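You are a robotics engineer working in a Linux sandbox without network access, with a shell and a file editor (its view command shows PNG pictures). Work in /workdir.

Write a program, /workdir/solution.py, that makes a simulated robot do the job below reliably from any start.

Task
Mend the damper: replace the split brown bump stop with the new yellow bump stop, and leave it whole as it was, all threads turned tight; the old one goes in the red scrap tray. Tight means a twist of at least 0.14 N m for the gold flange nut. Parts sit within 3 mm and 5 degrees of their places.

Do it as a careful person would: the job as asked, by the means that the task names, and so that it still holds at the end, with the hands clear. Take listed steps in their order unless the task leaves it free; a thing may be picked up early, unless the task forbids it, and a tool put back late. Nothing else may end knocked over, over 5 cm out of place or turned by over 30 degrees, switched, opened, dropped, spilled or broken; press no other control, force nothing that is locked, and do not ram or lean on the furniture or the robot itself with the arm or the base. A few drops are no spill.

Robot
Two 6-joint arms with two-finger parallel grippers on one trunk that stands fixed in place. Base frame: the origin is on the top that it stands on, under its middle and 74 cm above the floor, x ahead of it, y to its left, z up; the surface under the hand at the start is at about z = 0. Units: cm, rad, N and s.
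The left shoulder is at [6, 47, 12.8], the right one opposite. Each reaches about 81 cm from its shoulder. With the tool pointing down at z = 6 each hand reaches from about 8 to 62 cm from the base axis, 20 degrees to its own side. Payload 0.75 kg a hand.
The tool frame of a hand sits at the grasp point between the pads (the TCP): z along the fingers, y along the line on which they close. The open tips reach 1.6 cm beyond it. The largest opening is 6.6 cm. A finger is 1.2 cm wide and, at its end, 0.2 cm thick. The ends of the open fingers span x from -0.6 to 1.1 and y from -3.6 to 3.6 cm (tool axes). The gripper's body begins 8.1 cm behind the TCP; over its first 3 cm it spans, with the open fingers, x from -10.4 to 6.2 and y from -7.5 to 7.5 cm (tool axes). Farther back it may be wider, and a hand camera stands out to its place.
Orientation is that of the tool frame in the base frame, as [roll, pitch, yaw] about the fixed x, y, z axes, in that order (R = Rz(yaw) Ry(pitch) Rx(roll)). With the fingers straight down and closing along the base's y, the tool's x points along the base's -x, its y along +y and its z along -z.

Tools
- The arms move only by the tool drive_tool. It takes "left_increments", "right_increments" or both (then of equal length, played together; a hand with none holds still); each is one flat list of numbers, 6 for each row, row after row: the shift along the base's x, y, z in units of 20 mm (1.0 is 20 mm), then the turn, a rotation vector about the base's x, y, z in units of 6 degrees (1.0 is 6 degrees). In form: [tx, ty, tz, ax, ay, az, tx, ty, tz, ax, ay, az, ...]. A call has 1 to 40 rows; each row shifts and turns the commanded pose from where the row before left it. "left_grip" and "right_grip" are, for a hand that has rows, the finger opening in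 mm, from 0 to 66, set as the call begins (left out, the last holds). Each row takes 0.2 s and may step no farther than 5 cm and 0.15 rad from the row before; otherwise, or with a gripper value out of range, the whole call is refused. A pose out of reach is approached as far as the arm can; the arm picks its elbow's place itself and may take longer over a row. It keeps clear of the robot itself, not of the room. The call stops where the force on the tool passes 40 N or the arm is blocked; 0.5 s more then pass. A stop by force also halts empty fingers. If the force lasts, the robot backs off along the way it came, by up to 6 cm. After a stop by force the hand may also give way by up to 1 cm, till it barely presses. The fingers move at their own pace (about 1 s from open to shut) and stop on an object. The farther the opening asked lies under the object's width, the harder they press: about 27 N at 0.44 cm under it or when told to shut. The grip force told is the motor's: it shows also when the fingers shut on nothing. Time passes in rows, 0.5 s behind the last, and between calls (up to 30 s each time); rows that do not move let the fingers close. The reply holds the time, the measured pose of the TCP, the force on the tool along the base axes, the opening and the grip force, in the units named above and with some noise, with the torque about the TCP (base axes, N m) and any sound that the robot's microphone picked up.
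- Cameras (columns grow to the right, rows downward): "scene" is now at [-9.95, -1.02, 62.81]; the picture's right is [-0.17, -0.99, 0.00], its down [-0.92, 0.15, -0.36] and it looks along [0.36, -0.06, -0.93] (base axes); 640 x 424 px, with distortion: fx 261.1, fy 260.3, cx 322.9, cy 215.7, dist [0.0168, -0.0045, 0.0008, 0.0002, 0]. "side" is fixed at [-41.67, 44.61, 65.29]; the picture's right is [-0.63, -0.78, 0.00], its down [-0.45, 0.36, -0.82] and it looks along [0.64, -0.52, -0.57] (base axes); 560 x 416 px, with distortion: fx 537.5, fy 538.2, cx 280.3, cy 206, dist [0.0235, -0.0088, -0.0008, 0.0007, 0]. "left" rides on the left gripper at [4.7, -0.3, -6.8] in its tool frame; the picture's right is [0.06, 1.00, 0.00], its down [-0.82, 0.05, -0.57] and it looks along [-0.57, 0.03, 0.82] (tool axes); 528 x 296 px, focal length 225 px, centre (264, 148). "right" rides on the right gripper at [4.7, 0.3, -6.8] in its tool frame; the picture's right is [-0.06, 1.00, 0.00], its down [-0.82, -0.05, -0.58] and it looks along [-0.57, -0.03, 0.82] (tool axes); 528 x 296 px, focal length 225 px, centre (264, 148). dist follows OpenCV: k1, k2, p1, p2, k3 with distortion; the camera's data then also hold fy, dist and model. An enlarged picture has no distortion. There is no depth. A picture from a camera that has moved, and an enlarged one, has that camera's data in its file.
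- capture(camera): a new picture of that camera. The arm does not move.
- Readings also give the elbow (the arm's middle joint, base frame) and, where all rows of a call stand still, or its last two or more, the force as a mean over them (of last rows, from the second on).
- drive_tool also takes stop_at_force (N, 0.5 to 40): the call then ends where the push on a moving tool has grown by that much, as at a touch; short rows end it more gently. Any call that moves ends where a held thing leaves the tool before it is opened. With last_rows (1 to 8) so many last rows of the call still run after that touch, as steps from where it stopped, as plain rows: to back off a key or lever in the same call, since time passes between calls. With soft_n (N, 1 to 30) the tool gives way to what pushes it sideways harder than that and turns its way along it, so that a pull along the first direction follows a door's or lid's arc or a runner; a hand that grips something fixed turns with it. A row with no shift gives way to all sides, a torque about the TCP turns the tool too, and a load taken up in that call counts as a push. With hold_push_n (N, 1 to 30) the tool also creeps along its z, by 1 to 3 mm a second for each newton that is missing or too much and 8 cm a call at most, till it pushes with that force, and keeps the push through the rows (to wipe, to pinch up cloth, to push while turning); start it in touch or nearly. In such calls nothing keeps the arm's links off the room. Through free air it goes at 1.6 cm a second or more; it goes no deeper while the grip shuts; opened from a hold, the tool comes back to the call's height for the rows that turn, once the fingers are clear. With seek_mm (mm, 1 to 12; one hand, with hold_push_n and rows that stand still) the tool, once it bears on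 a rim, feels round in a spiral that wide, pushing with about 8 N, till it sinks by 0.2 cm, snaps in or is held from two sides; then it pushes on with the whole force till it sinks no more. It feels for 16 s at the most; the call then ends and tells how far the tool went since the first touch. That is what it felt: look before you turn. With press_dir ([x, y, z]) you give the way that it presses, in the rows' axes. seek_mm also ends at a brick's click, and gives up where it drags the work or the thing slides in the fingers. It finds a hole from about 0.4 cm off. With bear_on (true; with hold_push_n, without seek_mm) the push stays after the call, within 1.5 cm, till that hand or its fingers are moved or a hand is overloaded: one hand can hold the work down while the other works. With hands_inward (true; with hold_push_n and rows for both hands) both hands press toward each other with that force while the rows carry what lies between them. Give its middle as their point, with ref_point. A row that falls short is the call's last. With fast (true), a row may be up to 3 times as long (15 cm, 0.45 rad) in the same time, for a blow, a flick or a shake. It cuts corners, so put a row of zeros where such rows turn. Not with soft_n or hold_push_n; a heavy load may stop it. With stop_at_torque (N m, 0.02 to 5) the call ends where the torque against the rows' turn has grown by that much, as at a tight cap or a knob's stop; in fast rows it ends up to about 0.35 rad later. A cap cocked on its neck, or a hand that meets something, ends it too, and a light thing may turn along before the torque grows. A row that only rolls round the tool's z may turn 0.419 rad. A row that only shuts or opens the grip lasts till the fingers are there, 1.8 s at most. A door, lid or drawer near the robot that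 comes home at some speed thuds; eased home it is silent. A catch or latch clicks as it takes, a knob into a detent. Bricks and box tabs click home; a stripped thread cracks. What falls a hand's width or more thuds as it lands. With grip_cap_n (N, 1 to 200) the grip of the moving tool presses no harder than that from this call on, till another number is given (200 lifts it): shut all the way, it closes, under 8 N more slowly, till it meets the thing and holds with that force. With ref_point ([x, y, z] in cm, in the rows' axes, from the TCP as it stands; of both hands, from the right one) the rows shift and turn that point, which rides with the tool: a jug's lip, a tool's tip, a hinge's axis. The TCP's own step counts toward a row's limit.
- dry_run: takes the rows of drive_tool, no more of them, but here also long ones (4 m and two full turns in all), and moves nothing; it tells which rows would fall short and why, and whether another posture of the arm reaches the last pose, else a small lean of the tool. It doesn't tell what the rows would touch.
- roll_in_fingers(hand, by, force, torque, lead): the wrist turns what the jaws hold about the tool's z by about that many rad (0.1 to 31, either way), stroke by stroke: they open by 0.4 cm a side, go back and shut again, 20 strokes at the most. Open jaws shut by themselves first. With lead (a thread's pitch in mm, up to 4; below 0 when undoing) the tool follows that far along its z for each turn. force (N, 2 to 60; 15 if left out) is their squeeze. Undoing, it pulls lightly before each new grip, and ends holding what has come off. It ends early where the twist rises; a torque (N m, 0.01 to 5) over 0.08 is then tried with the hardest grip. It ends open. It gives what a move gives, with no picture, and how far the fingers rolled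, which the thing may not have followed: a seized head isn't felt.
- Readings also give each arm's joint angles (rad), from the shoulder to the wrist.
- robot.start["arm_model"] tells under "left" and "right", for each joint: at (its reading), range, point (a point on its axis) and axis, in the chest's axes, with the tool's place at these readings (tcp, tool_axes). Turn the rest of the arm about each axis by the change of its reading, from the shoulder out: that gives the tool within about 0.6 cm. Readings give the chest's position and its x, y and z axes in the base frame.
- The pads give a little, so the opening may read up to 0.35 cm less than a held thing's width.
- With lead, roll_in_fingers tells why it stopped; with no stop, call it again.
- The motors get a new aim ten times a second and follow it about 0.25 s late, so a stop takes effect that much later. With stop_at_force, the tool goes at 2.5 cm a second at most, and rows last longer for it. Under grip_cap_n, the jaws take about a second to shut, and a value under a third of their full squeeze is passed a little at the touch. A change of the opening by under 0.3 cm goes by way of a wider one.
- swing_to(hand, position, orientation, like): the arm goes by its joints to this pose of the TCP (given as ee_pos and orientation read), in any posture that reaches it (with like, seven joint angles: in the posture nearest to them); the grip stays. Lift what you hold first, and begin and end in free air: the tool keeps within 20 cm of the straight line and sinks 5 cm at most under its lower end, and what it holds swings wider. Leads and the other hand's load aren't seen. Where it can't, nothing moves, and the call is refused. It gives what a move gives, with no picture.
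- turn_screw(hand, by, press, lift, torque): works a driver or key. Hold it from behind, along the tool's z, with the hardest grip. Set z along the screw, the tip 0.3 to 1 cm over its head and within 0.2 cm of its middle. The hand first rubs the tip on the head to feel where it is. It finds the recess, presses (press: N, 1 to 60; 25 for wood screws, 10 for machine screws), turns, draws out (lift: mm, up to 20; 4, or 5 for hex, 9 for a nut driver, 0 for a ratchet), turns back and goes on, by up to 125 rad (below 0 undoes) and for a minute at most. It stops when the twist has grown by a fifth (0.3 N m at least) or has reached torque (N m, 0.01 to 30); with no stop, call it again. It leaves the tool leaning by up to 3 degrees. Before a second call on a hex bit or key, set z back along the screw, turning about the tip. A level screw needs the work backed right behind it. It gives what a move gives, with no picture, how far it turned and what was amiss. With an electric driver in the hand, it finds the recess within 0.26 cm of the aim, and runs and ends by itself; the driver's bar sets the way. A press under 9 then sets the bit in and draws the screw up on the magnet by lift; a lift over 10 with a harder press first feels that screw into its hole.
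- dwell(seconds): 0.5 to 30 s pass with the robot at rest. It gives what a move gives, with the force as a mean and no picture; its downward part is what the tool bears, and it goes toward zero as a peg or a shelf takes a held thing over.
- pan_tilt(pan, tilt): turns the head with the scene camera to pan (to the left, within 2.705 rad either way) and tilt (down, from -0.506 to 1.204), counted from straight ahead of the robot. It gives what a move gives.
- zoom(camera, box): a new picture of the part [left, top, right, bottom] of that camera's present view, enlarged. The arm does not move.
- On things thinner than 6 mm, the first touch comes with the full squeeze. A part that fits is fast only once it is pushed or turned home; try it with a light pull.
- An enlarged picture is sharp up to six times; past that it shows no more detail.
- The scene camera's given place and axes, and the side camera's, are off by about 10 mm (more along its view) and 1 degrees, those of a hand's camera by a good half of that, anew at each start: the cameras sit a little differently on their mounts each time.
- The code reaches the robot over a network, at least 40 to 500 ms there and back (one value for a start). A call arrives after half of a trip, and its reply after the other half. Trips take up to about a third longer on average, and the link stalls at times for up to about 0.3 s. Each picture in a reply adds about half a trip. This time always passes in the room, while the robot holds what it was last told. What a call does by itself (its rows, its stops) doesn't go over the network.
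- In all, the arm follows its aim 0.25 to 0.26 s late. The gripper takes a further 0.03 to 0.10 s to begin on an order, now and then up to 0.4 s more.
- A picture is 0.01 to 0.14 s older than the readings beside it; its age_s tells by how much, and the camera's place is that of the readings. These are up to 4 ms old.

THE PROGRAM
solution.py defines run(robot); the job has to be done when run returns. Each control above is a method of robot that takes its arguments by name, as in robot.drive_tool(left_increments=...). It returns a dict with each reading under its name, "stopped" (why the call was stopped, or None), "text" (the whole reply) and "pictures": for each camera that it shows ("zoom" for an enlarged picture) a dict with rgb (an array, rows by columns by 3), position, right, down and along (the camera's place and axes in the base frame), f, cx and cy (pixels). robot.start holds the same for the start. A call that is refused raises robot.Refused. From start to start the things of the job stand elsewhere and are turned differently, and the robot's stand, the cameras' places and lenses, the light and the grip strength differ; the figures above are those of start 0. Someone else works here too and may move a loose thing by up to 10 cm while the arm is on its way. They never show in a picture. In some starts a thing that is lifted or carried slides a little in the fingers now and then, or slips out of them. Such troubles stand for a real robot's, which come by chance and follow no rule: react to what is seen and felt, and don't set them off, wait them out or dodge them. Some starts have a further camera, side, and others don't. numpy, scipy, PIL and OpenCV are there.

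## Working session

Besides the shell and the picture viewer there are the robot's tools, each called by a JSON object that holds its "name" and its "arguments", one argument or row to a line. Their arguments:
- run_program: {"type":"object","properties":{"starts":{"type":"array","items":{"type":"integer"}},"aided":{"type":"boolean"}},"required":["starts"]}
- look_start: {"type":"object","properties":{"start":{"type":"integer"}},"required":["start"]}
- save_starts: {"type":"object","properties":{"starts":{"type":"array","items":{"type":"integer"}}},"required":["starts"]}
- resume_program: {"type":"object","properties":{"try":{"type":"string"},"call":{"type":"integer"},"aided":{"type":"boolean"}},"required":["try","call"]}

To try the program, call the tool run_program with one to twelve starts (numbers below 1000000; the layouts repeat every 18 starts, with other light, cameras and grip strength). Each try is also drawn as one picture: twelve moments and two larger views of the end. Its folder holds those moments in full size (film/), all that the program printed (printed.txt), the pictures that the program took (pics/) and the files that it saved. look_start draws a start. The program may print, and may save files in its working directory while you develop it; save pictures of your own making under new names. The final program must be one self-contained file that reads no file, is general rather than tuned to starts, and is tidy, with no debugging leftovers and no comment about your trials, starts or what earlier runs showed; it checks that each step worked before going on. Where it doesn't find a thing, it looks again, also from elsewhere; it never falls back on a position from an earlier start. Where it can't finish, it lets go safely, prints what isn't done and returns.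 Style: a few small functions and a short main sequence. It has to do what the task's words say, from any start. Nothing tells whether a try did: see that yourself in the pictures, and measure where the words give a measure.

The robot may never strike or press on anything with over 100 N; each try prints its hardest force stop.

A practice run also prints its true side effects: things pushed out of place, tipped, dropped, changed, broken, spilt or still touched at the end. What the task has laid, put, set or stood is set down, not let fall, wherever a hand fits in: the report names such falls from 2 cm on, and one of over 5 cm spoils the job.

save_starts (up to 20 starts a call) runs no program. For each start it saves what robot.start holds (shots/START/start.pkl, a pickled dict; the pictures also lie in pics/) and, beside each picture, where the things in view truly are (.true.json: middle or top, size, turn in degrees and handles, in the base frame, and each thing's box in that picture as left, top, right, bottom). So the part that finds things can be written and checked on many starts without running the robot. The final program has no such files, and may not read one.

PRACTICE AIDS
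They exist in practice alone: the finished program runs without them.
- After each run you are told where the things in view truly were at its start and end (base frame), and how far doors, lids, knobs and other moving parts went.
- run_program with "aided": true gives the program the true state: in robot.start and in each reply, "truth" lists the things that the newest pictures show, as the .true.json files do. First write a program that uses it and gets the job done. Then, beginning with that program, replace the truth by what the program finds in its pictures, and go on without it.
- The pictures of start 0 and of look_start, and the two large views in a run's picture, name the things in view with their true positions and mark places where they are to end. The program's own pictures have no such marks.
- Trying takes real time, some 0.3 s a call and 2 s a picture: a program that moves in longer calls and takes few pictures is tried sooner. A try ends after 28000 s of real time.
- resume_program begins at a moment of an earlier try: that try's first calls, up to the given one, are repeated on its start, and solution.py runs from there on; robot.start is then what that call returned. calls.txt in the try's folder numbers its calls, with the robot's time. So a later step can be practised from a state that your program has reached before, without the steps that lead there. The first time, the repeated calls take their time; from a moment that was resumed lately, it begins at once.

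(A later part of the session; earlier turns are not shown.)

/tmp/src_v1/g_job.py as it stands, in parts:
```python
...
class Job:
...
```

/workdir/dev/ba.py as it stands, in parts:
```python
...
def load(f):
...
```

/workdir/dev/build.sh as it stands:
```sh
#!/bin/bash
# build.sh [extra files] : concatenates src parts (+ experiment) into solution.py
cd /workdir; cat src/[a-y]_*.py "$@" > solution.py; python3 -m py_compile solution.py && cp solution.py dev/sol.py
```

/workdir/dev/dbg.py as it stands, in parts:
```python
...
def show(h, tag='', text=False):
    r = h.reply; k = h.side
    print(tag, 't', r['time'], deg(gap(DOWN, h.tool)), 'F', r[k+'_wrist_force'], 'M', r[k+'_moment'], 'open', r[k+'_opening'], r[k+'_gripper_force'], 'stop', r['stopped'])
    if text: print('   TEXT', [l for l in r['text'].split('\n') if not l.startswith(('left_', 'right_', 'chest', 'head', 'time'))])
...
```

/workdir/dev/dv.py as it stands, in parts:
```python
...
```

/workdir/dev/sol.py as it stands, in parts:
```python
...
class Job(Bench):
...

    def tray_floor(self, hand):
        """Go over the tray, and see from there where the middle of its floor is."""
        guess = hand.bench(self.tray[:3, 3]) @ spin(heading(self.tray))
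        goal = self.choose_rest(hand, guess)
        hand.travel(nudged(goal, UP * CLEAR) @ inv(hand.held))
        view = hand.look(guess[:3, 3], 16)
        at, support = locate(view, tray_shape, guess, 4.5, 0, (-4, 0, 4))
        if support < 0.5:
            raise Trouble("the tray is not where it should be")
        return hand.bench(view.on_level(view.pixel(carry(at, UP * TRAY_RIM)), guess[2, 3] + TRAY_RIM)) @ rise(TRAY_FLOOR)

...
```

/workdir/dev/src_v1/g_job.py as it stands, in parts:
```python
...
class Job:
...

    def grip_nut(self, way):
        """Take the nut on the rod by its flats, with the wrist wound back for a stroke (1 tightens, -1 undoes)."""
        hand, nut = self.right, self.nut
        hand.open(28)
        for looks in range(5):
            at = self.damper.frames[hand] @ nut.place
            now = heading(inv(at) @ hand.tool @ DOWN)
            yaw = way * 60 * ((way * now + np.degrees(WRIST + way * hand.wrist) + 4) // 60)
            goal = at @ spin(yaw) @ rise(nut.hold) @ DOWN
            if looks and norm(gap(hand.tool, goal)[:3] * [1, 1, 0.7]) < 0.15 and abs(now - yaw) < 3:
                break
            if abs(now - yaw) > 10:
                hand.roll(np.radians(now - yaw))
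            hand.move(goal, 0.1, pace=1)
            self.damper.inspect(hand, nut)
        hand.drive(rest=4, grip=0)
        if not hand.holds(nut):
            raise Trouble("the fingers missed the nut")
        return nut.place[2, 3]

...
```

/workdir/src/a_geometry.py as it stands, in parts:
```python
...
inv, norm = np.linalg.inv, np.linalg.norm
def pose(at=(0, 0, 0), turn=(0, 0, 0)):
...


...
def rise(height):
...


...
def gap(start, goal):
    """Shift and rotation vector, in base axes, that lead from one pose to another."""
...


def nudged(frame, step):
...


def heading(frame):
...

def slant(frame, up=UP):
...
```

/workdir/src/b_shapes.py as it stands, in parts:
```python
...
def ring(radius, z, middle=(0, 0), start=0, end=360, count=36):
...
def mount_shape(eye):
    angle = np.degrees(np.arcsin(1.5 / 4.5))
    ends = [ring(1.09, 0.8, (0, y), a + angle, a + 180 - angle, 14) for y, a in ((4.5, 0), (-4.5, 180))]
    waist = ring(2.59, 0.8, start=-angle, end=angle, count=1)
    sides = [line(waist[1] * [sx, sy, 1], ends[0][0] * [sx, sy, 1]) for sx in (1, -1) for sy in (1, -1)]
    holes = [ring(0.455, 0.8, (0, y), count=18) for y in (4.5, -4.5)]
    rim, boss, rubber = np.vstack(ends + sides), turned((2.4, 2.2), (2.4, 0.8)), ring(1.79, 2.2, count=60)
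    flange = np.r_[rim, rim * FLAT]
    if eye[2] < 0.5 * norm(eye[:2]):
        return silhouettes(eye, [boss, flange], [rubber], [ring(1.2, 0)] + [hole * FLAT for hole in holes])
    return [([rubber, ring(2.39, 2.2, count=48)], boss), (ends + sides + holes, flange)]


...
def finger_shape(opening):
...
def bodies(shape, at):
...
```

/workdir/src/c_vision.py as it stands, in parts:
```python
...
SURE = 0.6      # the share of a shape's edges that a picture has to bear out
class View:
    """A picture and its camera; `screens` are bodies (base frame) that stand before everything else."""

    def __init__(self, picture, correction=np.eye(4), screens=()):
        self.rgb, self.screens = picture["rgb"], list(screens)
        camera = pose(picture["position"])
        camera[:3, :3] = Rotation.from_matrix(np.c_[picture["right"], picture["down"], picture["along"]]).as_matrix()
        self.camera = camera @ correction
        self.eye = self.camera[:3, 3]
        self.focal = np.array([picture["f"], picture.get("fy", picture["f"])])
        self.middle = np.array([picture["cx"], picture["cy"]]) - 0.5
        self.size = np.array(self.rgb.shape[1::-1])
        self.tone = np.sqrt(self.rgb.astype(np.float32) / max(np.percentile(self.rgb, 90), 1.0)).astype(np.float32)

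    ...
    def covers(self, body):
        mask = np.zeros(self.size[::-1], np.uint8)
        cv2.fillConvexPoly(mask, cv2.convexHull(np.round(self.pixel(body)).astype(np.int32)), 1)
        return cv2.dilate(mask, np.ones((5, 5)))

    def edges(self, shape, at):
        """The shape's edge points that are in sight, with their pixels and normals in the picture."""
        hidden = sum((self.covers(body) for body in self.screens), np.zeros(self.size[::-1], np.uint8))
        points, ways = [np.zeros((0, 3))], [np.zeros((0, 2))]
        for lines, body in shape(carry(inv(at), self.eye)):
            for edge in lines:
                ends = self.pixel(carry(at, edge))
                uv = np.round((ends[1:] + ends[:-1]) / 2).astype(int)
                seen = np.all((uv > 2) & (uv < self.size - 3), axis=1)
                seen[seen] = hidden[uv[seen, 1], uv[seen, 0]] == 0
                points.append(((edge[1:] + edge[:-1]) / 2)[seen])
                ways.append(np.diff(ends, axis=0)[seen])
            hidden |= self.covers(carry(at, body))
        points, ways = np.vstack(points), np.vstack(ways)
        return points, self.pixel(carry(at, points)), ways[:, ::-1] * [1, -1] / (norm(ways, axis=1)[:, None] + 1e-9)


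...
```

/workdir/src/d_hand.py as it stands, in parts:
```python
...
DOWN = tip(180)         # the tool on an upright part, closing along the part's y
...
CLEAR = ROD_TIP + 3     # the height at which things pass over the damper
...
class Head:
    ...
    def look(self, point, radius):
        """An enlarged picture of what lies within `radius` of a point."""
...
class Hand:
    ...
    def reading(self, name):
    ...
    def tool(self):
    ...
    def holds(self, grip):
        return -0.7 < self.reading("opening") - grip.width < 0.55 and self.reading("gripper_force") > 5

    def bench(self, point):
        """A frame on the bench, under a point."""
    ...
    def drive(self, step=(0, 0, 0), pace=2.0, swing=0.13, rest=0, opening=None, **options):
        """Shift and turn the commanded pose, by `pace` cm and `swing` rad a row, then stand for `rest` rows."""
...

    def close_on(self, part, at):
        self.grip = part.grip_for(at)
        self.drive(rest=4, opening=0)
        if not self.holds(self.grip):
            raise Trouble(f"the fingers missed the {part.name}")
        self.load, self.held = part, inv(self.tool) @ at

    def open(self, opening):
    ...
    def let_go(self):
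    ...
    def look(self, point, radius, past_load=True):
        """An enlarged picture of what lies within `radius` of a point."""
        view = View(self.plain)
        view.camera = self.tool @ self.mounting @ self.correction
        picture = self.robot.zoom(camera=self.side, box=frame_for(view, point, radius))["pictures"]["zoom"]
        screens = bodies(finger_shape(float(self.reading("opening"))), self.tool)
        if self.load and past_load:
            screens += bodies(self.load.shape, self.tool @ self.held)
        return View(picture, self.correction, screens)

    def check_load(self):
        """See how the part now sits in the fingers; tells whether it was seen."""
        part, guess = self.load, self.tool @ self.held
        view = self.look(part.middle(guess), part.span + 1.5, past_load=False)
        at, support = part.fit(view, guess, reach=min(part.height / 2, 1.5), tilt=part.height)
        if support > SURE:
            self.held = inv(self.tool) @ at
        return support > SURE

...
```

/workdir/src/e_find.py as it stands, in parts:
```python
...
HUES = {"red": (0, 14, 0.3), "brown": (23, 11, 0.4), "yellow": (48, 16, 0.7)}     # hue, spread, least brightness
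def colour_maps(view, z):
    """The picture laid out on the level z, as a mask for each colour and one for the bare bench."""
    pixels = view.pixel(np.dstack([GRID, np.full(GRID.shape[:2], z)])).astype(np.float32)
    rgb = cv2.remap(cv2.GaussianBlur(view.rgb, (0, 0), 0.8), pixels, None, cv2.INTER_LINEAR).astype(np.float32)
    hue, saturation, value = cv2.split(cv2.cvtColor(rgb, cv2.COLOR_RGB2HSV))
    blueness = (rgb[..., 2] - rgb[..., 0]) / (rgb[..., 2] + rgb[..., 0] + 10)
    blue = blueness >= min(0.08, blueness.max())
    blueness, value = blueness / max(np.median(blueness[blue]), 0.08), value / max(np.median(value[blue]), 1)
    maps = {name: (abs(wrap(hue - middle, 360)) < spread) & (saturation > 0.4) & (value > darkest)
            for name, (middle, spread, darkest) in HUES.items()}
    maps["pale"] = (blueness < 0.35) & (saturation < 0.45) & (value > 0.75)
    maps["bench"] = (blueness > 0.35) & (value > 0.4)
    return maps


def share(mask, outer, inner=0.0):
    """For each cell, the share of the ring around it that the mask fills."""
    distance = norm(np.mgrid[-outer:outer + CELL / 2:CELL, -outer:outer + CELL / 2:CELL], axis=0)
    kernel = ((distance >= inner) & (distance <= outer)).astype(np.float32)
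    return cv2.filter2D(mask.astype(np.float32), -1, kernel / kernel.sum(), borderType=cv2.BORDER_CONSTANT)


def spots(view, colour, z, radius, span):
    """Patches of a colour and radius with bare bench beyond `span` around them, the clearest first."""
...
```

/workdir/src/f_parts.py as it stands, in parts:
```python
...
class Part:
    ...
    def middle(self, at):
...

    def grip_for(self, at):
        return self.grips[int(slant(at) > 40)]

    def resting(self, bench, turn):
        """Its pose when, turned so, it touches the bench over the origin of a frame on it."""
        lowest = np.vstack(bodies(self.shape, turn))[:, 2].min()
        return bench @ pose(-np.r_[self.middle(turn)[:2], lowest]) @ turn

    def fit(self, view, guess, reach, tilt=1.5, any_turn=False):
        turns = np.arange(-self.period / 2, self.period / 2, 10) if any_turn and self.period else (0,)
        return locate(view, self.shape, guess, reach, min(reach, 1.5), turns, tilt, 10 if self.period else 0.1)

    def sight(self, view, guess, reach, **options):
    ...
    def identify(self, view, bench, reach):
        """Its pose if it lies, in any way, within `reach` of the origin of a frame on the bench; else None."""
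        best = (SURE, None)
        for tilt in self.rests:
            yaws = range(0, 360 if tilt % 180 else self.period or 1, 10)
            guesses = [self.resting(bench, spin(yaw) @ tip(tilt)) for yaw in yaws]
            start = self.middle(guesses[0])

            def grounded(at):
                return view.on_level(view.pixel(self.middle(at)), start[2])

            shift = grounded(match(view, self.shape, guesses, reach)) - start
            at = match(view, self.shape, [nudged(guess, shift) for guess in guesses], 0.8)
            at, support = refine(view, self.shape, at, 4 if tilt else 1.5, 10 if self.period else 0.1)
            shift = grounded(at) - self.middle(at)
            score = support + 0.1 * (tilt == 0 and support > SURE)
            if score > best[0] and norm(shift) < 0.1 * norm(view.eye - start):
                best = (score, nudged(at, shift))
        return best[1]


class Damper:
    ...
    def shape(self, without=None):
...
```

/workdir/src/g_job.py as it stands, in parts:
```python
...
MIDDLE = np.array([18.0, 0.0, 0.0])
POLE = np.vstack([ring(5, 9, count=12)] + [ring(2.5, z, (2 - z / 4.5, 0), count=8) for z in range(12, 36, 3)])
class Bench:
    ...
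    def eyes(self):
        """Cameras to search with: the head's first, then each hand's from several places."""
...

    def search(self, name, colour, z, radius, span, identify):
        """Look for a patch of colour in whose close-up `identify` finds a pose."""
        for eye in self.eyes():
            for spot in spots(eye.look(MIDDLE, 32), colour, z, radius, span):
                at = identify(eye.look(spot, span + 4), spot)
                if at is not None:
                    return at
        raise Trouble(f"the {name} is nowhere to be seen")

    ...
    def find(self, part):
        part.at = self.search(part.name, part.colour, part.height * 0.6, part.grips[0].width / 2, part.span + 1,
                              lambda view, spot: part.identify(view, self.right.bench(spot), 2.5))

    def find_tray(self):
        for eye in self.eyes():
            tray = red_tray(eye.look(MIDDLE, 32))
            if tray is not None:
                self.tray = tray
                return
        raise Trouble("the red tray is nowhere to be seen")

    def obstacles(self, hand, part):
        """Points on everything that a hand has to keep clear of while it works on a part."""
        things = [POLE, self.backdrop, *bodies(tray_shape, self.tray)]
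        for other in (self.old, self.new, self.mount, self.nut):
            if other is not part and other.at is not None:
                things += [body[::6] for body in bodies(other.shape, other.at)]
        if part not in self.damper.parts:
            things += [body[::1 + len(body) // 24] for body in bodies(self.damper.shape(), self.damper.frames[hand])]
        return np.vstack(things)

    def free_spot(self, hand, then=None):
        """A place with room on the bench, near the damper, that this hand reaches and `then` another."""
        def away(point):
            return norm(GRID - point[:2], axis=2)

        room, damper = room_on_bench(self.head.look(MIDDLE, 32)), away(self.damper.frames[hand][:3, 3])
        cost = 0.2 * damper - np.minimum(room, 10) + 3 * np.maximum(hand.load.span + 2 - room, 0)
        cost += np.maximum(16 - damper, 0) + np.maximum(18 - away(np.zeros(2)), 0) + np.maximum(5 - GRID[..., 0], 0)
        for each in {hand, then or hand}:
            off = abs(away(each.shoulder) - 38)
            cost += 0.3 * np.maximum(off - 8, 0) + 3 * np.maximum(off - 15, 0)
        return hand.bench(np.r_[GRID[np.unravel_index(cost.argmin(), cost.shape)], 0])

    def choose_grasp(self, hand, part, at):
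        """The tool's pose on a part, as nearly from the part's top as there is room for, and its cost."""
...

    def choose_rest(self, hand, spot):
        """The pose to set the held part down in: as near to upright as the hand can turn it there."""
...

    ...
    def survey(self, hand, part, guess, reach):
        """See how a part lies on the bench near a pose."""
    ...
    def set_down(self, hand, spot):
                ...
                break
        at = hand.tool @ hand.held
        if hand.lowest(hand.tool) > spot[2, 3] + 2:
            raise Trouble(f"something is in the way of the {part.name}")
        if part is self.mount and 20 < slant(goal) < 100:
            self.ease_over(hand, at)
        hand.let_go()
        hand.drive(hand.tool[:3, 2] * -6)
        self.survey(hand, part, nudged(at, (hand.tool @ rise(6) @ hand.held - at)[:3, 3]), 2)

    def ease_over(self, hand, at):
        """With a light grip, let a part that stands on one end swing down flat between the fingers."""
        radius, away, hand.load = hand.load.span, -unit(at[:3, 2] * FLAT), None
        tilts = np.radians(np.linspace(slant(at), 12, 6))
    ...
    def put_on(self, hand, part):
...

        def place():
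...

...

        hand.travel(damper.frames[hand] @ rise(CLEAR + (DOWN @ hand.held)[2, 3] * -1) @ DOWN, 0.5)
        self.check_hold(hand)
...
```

```bash
cd /workdir && python3 - <<'EOF'
import re
def sub(f, a, b, n=1):
    s=open(f).read(); assert s.count(a)>=1, (f,a); open(f,'w').write(s.replace(a,b) if n==0 else s.replace(a,b,n))
# View.hidden
sub('src/c_vision.py','''    """A picture and its camera; `screens` are bodies (base frame) that stand before everything else."""

    def __init__(self, picture, correction=np.eye(4), screens=()):
        self.rgb, self.screens = picture["rgb"], list(screens)
''','''    """A picture and its camera."""

    def __init__(self, picture, correction=np.eye(4)):
        self.rgb = picture["rgb"]
        self.hidden = np.zeros(self.rgb.shape[:2], bool)
''')
sub('src/c_vision.py','''        return cv2.dilate(mask, np.ones((5, 5)))
''','''        return cv2.dilate(mask, np.ones((5, 5))) > 0

    def without(self, things):
        """From now on, disregard what these convex bodies (base frame) cover."""
        for body in things:
            self.hidden |= self.covers(body)
        return self
''')
sub('src/c_vision.py','''        hidden = sum((self.covers(body) for body in self.screens), np.zeros(self.size[::-1], np.uint8))
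        points, ways = [np.zeros((0, 3))], [np.zeros((0, 2))]
''','''        hidden, points, ways = self.hidden.copy(), [np.zeros((0, 3))], [np.zeros((0, 2))]
''')
sub('src/c_vision.py','seen[seen] = hidden[uv[seen, 1], uv[seen, 0]] == 0','seen[seen] = ~hidden[uv[seen, 1], uv[seen, 0]]')
sub('src/d_hand.py','''        screens = bodies(finger_shape(float(self.reading("opening"))), self.tool)
        if self.load and past_load:
            screens += bodies(self.load.shape, self.tool @ self.held)
        return View(picture, self.correction, screens)
''','''        view = View(picture, self.correction).without(bodies(finger_shape(float(self.reading("opening"))), self.tool))
        return view.without(bodies(self.load.shape, self.tool @ self.held) if self.load and past_load else [])
''')
sub('src/e_find.py','''    rgb = cv2.remap(cv2.GaussianBlur(view.rgb, (0, 0), 0.8), pixels, None, cv2.INTER_LINEAR).astype(np.float32)
''','''    rgb = cv2.GaussianBlur(view.rgb, (0, 0), 0.8) * ~view.hidden[..., None]
    rgb = cv2.remap(rgb, pixels, None, cv2.INTER_LINEAR).astype(np.float32)
''')
sub('src/e_find.py','''def share(mask''','''def tinted(view, body, colour):
    """Whether a fair share of what a body covers in the picture could be of this colour."""
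    hue, saturation, _ = cv2.split(cv2.cvtColor(view.rgb.astype(np.float32), cv2.COLOR_RGB2HSV))
    fits = (abs(hue - HUES[colour][0]) < 1.5 * HUES[colour][1]) & (saturation > 0.3) if colour in HUES else hue >= 0
    shown = view.covers(body) & ~view.hidden
    return np.sum(fits & shown) > 0.25 * np.sum(shown)


def share(mask''')
sub('src/f_parts.py','''        return locate(view, self.shape, guess, reach, min(reach, 1.5), turns, tilt, 10 if self.period else 0.1)
''','''        at, support = locate(view, self.shape, guess, reach, min(reach, 1.5), turns, tilt, 10 if self.period else 0.1)
        return at, support * tinted(view, self.body(at), self.colour)
''')
sub('src/f_parts.py','''    def grip_for(self''','''    def body(self, at):
        return np.vstack(bodies(self.shape, at))

    def grip_for(self''')
sub('src/f_parts.py','lowest = np.vstack(bodies(self.shape, turn))[:, 2].min()\n        return bench @ pose(-np.r_[self.middle(turn)[:2], lowest]) @ turn','return bench @ pose(-np.r_[self.middle(turn)[:2], self.body(turn)[:, 2].min()]) @ turn')
sub('src/f_parts.py','''            score = support + 0.1 * (tilt == 0 and support > SURE)
''','''            score = (support + 0.1 * (tilt == 0 and support > SURE)) * tinted(view, self.body(at), self.colour)
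''')
sub('src/b_shapes.py','[ring(1.2, 0)]','[ring(1.27, 0)]')
sub('src/g_job.py','''    def search(self, name, colour, z, radius, span, identify):
        """Look for a patch of colour in whose close-up `identify` finds a pose."""
        for eye in self.eyes():
            for spot in spots(eye.look(MIDDLE, 32), colour, z, radius, span):
''','''    def search(self, name, colour, z, radius, span, identify, known=()):
        """Look, past the known bodies, for a patch of colour in whose close-up `identify` finds a pose."""
        for eye in self.eyes():
            for spot in spots(eye.look(MIDDLE, 32).without(known), colour, z, radius, span):
''')
sub('src/g_job.py','''                              lambda view, spot: part.identify(view, self.right.bench(spot), 2.5))
''','''                              lambda view, spot: part.identify(view, self.right.bench(spot), 2.5),
                              self.others(self.right, part))
''')
sub('src/g_job.py','''    def obstacles(self, hand, part):
        """Points on everything that a hand has to keep clear of while it works on a part."""
        things = [POLE, self.backdrop, *bodies(tray_shape, self.tray)]
        for other in (self.old, self.new, self.mount, self.nut):
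            if other is not part and other.at is not None:
                things += [body[::6] for body in bodies(other.shape, other.at)]
        if part not in self.damper.parts:
            things += [body[::1 + len(body) // 24] for body in bodies(self.damper.shape(), self.damper.frames[hand])]
        return np.vstack(things)
''','''    def others(self, hand, part):
        """The bodies of the other loose parts, and of the damper unless the part is on it."""
        loose = [other.body(other.at) for other in (self.old, self.new, self.mount, self.nut)
                 if other is not part and other.at is not None]
        return loose if part in self.damper.parts else loose + bodies(self.damper.shape(), self.damper.frames[hand])

    def obstacles(self, hand, part):
        """Points on everything that a hand has to keep clear of while it works on a part."""
        things = [body[::1 + len(body) // 40] for body in self.others(hand, part)]
        return np.vstack([POLE, self.backdrop, *bodies(tray_shape, self.tray), *things])
''')
sub('src/g_job.py','''        at = hand.tool @ hand.held
        if hand.lowest''','''        if hand.lowest''')
sub('src/g_job.py','''            self.ease_over(hand, at)
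        hand.let_go()
        hand.drive(hand.tool[:3, 2] * -6)
        self.survey(hand, part, nudged(at, (hand.tool @ rise(6) @ hand.held - at)[:3, 3]), 2)

    def ease_over(self, hand, at):
        """With a light grip, let a part that stands on one end swing down flat between the fingers."""
''','''            self.ease_over(hand)
        hand.let_go()
        at = hand.tool @ hand.held
        hand.drive(hand.tool[:3, 2] * -6)
        self.survey(hand, part, at, 2)

    def ease_over(self, hand):
        """With a light grip, let a part that stands on one end swing down flat between the fingers."""
        at = hand.tool @ hand.held
''')
sub('src/g_job.py','rise(CLEAR + (DOWN @ hand.held)[2, 3] * -1)','rise(CLEAR - (DOWN @ hand.held)[2, 3])')
EOF
cat > dev/trace.py <<'EOF'

# ---- dev tracing: wraps the finished classes
import pickle, time, traceback
np.set_printoptions(precision=2, suppress=True, linewidth=200)
def deg(g): return np.r_[g[:3], np.degrees(g[3:])]
def ps(at): return 'None' if at is None else f'{at[:3,3]} h{heading(at):.0f} s{slant(at):.0f}'
_S = dict(n=0, k=0, t=0, truth={}, job=None, cpu=time.process_time())
class _Robot:
    def __init__(self, robot): self._r, self.start, self.Refused = robot, robot.start, robot.Refused; self.note(robot.start)
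    def note(self, r):
        _S['t'] = r.get('time', _S['t'])
        for t in r.get('truth', []) or []: _S['truth'][t['name']] = t
        if r.get('stopped'): log('STOP', r['stopped'][:110], r['left_ee_pos'], r['right_ee_pos'])
        for l in r.get('text', '').split('\n'):
            if 'sound' in l or 'heard' in l: log('SOUND', l)
    def __getattr__(self, k):
        f = getattr(self._r, k)
        def call(**a):
            if time.process_time() - _S['cpu'] > 3: log('SLOW', round(time.process_time() - _S['cpu'], 1))
            r = f(**a); _S['n'] += 1; self.note(r); _S['cpu'] = time.process_time(); return r
        return call
_log = open('trace.txt', 'w', buffering=1)
def log(*a): print(f"[{_S['n']} {_S['t']:.0f}s]", *a, file=_log)
def tr(): return {k.split()[-3 if 'bump' in k else -1]: (t['centre'], t['yaw'], t['tilt']) for k, t in _S['truth'].items() if any(w in k for w in ('nut', 'mount', 'bump'))}
_refine = refine
def refine(view, shape, guess, *a, **k):
    at, s = _refine(view, shape, guess, *a, **k); _S['k'] += 1
    im = view.rgb[:, :, ::-1].copy()
    for u in view.edges(shape, at)[1]: cv2.circle(im, tuple((u * 16).astype(int)), 12, (255, 0, 255), -1, shift=4)
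    cv2.putText(im, f"{_S['k']} {s:.2f}", (4, im.shape[0] - 6), 0, .6, (255, 255, 255), 2); cv2.imwrite(f"fit_{_S['k']:03d}.jpg", im)
    g = _S.pop('guess', None)
    log(f"   fit{_S['k']} {getattr(shape, '__name__', '')[:5]} {s:.2f}", deg(gap(g, at)) if g is not None else ps(at)); return at, s
_locate = locate
def locate(view, shape, guess, *a, **k):
    _S['guess'] = guess; return _locate(view, shape, guess, *a, **k)
_tinted = tinted
def tinted(view, body, colour):
    r = _tinted(view, body, colour)
    if not r: log('   NOT TINTED', colour)
    return r
def _wrap(cls, name, after=None):
    f = getattr(cls, name)
    def g(self, *a, **k):
        what = ' '.join(getattr(x, 'name', None) or getattr(x, 'side', None) or '' for x in a)
        if after is None: log('>', name, what)
        try: r = f(self, *a, **k)
        except Trouble as e: log('TROUBLE in', name, what, e); raise
        if after: log('  ', name, what, *after(self, r, *a))
        return r
    g.__name__ = name
    setattr(cls, name, g)
for _n in 'find_damper lift set_down ease_over fetch take_off put_on over_nut unscrew start_nut tighten look_around lay_aside scrap refit screw_on draw_back'.split():
    if hasattr(Job, _n): _wrap(Job, _n)
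_wrap(Job, 'find', lambda s, r, p: (ps(p.at), tr()))
_wrap(Job, 'survey', lambda s, r, h, p, *a: (ps(p.at), tr()))
_wrap(Job, 'find_tray', lambda s, r: (ps(s.tray),))
_wrap(Job, 'tray_floor', lambda s, r, h: (ps(r),))
_wrap(Damper, 'recheck', lambda s, r, h, p: ([q.name for q in s.parts], tr()))
_wrap(Job, 'grip_nut', lambda s, r, w: (round(s.nut.place[2, 3], 2), round(heading(s.nut.place)), 'open', s.right.reading('opening'), s.right.reading('gripper_force'), 'q7', round(s.right.wrist, 2), tr().get('nut', '')))
_wrap(Job, 'stroke', lambda s, r, w: (round(s.right.twist, 3), s.right.reading('wrist_force'), 'open', s.right.reading('opening')))
_wrap(Job, 'choose_grasp', lambda s, r, h, p, at: (deg(gap(DOWN, at @ r[0])), round(r[1])))
_wrap(Job, 'choose_rest', lambda s, r, h, *a: (ps(r), 'tool', deg(gap(DOWN, r @ inv(h.held)))))
_wrap(Job, 'free_spot', lambda s, r, h: (r[:3, 3],))
_wrap(Hand, 'press', lambda s, r, *a: (round(r, 2), 'z', round(s.tool[2, 3], 2), s.reading('wrist_force'), *((deg(gap(np.eye(4), inv(_S['job'].damper.frames[s]) @ s.tool @ s.held)),) if s.load else ())))
_wrap(Hand, 'check_load', lambda s, r: (r, deg(gap(np.eye(4), DOWN @ s.held)),))
_wrap(Hand, 'close_on', lambda s, r, *a: (s.reading('opening'), s.reading('gripper_force'), deg(gap(np.eye(4), DOWN @ s.held))))
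_wrap(Damper, 'inspect', lambda s, r, h, p: (round(p.place[2, 3], 2), round(heading(p.place), 1)))
_roll = Hand.roll
def _r(self, angle, **k):
    r = _roll(self, angle, **k)
    if 0 < angle < .1: log('   step', round(self.wrist, 2), round(self.twist, 3), self.reading('opening'))
    return r
Hand.roll = _r
_init = Job.__init__
def _i(self, robot): _init(self, robot); _S['job'] = self
Job.__init__ = _i
_run = run
def run(robot):
    try: _run(_Robot(robot))
    except Exception: log(traceback.format_exc()); print(traceback.format_exc()[-600:])
EOF
dev/build.sh && python3 dev/t7.py
```

```text
   0:0.42 z0.3   80:0.88 z2.5   175:0.45 z5.6  -> 020_start4/pics/234_zoom.png yellow stop (array([ -6. , -11.4,   2.2]), 80) 1.3s
   2:0.40 z4.5   80:0.78 z-0.8   176:0.32 z3.0  -> 020_start7/pics/206_zoom.png yellow stop (array([ 9.3, -2.5,  2.2]), 80) 1.4s
   0:0.50 z3.7   77:0.81 z3.4   178:0.39 z1.4  -> 020_start7/pics/223_zoom.png yellow stop (array([11.5,  0.9,  2.2]), 77) 0.9s
   0:0.48 z2.4   78:0.90 z2.6   178:0.30 z2.6  -> 020_start7/pics/237_zoom.png yellow stop (array([ 9.5, -0.7,  2.2]), 78) 0.8s
   1:0.92 z2.7   80:0.28 z2.5   164:0.57 z5.8  -> 020_start4/pics/205_zoom.png yellow stop (array([  1.1, -14.3,   2.8]), 1) 0.9s
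   0:0.93 z2.9   84:0.24 z6.5   173:0.43 z11.7  -> 020_start4/pics/199_zoom.png yellow stop (array([  0.7, -11.7,   2.8]), 0) 1.2s
   0:0.42 z1.3   82:0.44 z-0.3   174:0.69 z3.7  -> 020_start4/pics/247_zoom.png yellow stop (array([ 18.3, -10.8,   2.8]), 174) 0.9s
   1:1.00 z-0.8   177:0.66 z-5.8  -> 020_start9/pics/275_zoom.png mount (array([ 17.3, -25. ,   1.2]), 1) 0.7s
   1:0.46 z-1.4   177:0.49 z-1.0  -> 020_start9/pics/273_zoom.png mount None 0.8s
   0:0.96 z1.1   107:0.67 z0.3   180:0.79 z-0.3  -> 020_start11/pics/296_zoom.png nut (array([ 13.3, -12.6,   0.6]), 0) 1.1s
   1:0.93 z0.3   77:0.51 z-0.0   179:0.47 z9.5  -> 020_start10/pics/217_zoom.png brown stop (array([19.3, 12.9,  2.8]), 1) 1.5s
   3:0.85 z2.8   80:0.36 z1.4   169:0.48 z1.3  -> 020_start10/pics/221_zoom.png brown stop (array([23.9, 14.2,  2.8]), 3) 1.0s
   3:1.00 z2.7   178:0.73 z1.2  -> 020_start9/pics/256_zoom.png mount (array([ 13. , -26.7,   1.2]), 3) 0.6s
   1:0.53 z2.6   177:0.72 z1.0  -> 015_start0/pics/323_zoom.png mount (array([26. ,  1.1,  1. ]), 177) 0.7s
   0:0.47 z1.1   177:0.76 z1.0  -> 015_start0/pics/322_zoom.png mount (array([26.,  1.,  1.]), 177) 0.6s
```

View /workdir/pics/a.png

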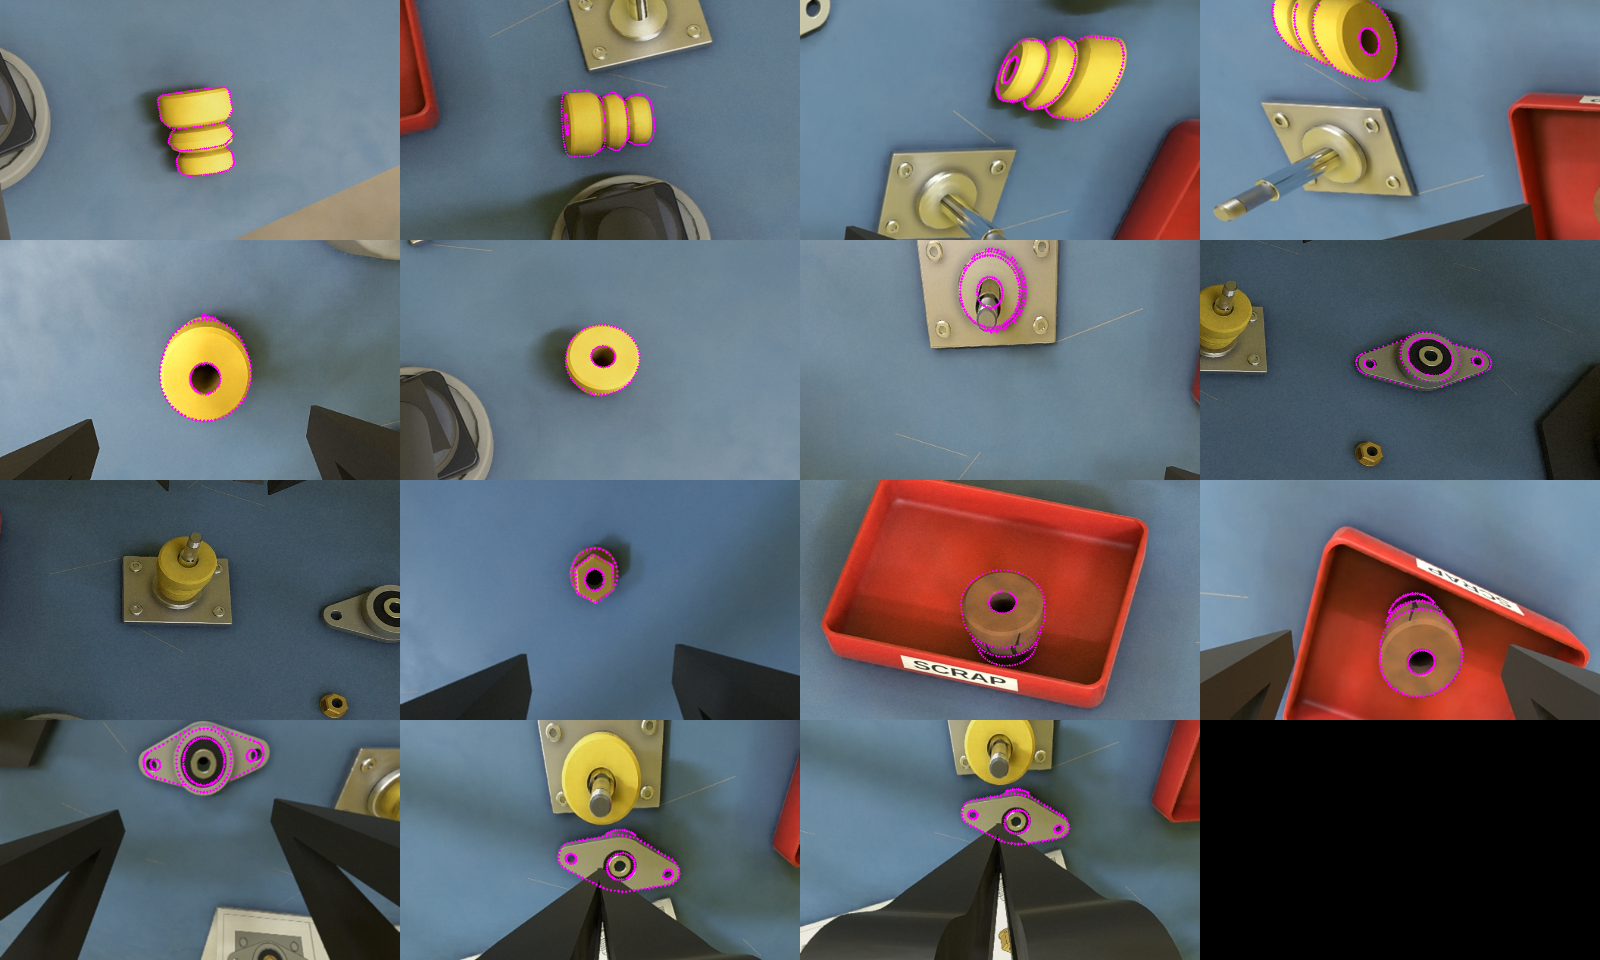

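```bash
cd /workdir && sed -i 's/(saturation > 0.3) if colour in HUES/(saturation > 0.42) if colour in HUES/' src/e_find.py && dev/build.sh && python3 dev/t7.py | cut -c1-170 && dev/build.sh dev/trace.py
```

```text
   0:0.42 z0.3   80:0.88 z2.5   175:0.45 z5.6  -> 020_start4/pics/234_zoom.png yellow stop (array([ -6. , -11.4,   2.2]), 80) 1.4s
   2:0.40 z4.5   80:0.78 z-0.8   176:0.32 z3.0  -> 020_start7/pics/206_zoom.png yellow stop (array([ 9.3, -2.5,  2.2]), 80) 1.5s
   0:0.50 z3.7   77:0.81 z3.4   178:0.39 z1.4  -> 020_start7/pics/223_zoom.png yellow stop (array([11.5,  0.9,  2.2]), 77) 1.0s
   0:0.48 z2.4   78:0.90 z2.6   178:0.30 z2.6  -> 020_start7/pics/237_zoom.png yellow stop (array([ 9.5, -0.7,  2.2]), 78) 0.9s
   1:0.92 z2.7   80:0.28 z2.5   164:0.57 z5.8  -> 020_start4/pics/205_zoom.png yellow stop (array([  1.1, -14.3,   2.8]), 1) 1.1s
   0:0.93 z2.9   84:0.24 z6.5   173:0.43 z11.7  -> 020_start4/pics/199_zoom.png yellow stop (array([  0.7, -11.7,   2.8]), 0) 1.4s
   0:0.42 z1.3   82:0.44 z-0.3   174:0.69 z3.7  -> 020_start4/pics/247_zoom.png yellow stop None 1.1s
   1:1.00 z-0.8   177:0.66 z-5.8  -> 020_start9/pics/275_zoom.png mount (array([ 17.3, -25. ,   1.2]), 1) 0.9s
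   1:0.46 z-1.4   177:0.49 z-1.0  -> 020_start9/pics/273_zoom.png mount None 1.0s
   0:0.96 z1.1   107:0.67 z0.3   180:0.79 z-0.3  -> 020_start11/pics/296_zoom.png nut (array([ 13.3, -12.6,   0.6]), 0) 1.1s
   1:0.93 z0.3   77:0.51 z-0.0   179:0.47 z9.5  -> 020_start10/pics/217_zoom.png brown stop (array([19.3, 12.9,  2.8]), 1) 1.5s
   3:0.85 z2.8   80:0.36 z1.4   169:0.48 z1.3  -> 020_start10/pics/221_zoom.png brown stop (array([23.9, 14.2,  2.8]), 3) 1.0s
   3:1.00 z2.7   178:0.73 z1.2  -> 020_start9/pics/256_zoom.png mount (array([ 13. , -26.7,   1.2]), 3) 0.6s
   1:0.53 z2.6   177:0.72 z1.0  -> 015_start0/pics/323_zoom.png mount (array([26. ,  1.1,  1. ]), 177) 0.6s
   0:0.47 z1.1   177:0.76 z1.0  -> 015_start0/pics/322_zoom.png mount (array([26.,  1.,  1.]), 177) 0.6s
```

{"name": "run_program", "arguments": {
  "starts": [4,7,11],
  "aided": true
}}

```text
start 4: the program ran to its end; ended at 839 s after 439 calls; force stops 0; side effects: none; picture: runs/021_start4/film.png
truly, at the start (base frame, cm): yellow bump stop middle [0.1, -13.2, 2.8], turned -63.0 degrees; top mount middle [18.0, -10.0, 9.2], turned -90.0 degrees; gold flange nut middle [18.0, -10.0, 10.9], turned -90.0 degrees; split brown bump stop middle [18.0, -10.0, 4.6], turned -90.0 degrees; scrap top [19.5, 14.0, 0.4], turned -90.0 degrees; carton of spacers middle [50.5, 42.0, 2.1], turned -83.0 degrees; leaflet middle [52.2, -6.8, 13.3], turned -91.0 degrees; carton of gaiters middle [59.0, 44.0, 1.5], turned -87.0 degrees; carton of bushes middle [59.5, 33.0, 1.8], turned -92.0 degrees
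truly, at the end (base frame, cm): yellow bump stop middle [18.0, -10.0, 4.6], turned -19.0 degrees; top mount middle [18.0, -10.0, 9.2], turned -91.0 degrees; gold flange nut middle [18.0, -10.0, 10.9], turned 72.0 degrees; split brown bump stop middle [19.6, 13.7, 3.2], turned -30.0 degrees; scrap top [19.6, 14.0, 0.4], turned -90.0 degrees; red scrap tray middle [19.6, 14.0, 1.8], turned -90.0 degrees; leaflet middle [52.2, -6.8, 13.3], turned -91.0 degrees; carton of spacers middle [50.5, 42.0, 2.1], turned -83.0 degrees; carton of bushes middle [59.5, 33.0, 1.8], turned -92.0 degrees
screw_on: the nut has slid in the fingers
screw_on: the nut is not in its place
Not done: the mount has turned out of its place under the nut.

start 7: the program ran to its end; ended at 996 s after 552 calls; force stops 0; side effects: none; picture: runs/021_start7/film.png
truly, at the start (base frame, cm): yellow bump stop middle [8.3, -9.6, 2.8], turned 75.0 degrees; top mount middle [18.0, -5.0, 9.2], turned -90.0 degrees; gold flange nut middle [18.0, -5.0, 10.9], turned -90.0 degrees; split brown bump stop middle [18.0, -5.0, 4.6], turned -90.0 degrees; scrap top [19.5, 19.0, 0.4], turned -90.0 degrees; leaflet middle [46.2, 7.5, 13.3], turned -90.0 degrees; red scrap tray middle [19.5, 19.0, 1.8], turned -90.0 degrees
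truly, at the end (base frame, cm): yellow bump stop middle [18.0, -5.0, 4.6], turned 88.0 degrees; top mount middle [18.0, -5.0, 9.2], turned -91.0 degrees; gold flange nut middle [18.0, -5.0, 10.9], turned -97.0 degrees; split brown bump stop middle [18.7, 19.0, 3.2], turned -92.0 degrees; scrap top [19.5, 19.0, 0.4], turned -90.0 degrees; red scrap tray middle [19.5, 19.0, 1.8], turned -90.0 degrees; leaflet middle [46.2, 7.5, 13.3], turned -90.0 degrees; carton of spacers middle [50.5, 47.0, 2.1], turned -83.0 degrees; carton of bushes middle [59.5, 38.0, 1.8], turned -92.0 degrees
scrap: the tray is not where it should be
screw_on: the nut is not where it should be
screw_on: the nut has slid in the fingers

start 11: the program ran to its end; ended at 194 s after 107 calls; force stops 0; side effects: none; picture: runs/021_start11/film.png
truly, at the start (base frame, cm): yellow bump stop middle [30.7, -11.2, 2.8], turned 124.0 degrees; top mount middle [23.0, 0.0, 9.2], turned -90.0 degrees; gold flange nut middle [23.0, 0.0, 10.9], turned -90.0 degrees; split brown bump stop middle [23.0, 0.0, 4.6], turned -90.0 degrees; scrap top [24.5, 24.0, 0.4], turned -90.0 degrees; red scrap tray middle [24.5, 24.0, 1.8], turned -90.0 degrees; leaflet middle [50.3, -4.1, 13.3], turned -93.0 degrees
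truly, at the end (base frame, cm): yellow bump stop middle [30.7, -11.2, 2.8], turned 124.0 degrees; top mount middle [23.0, 0.0, 9.2], turned -156.0 degrees; gold flange nut middle [23.0, 0.0, 11.4], turned 25.0 degrees; split brown bump stop middle [23.0, 0.0, 4.6], turned -90.0 degrees; scrap top [24.5, 24.0, 0.4], turned -90.0 degrees; red scrap tray middle [24.5, 24.0, 1.8], turned -90.0 degrees; leaflet middle [50.3, -4.1, 13.3], turned -93.0 degrees
lay_aside: the right hand does not see the damper
lay_aside: the right hand does not see the damper
lay_aside: the right hand does not see the damper
lay_aside: the right hand does not see the damper
lay_aside: the right hand does not see the damper
lay_aside: the right hand does not see the damper
Not done: lay aside (nut)
Not done: lay aside (mount)
Not done: scrap (brown stop)
Not done: refit (yellow stop)
Not done: refit (mount)
Not done: screw on (nut)
```

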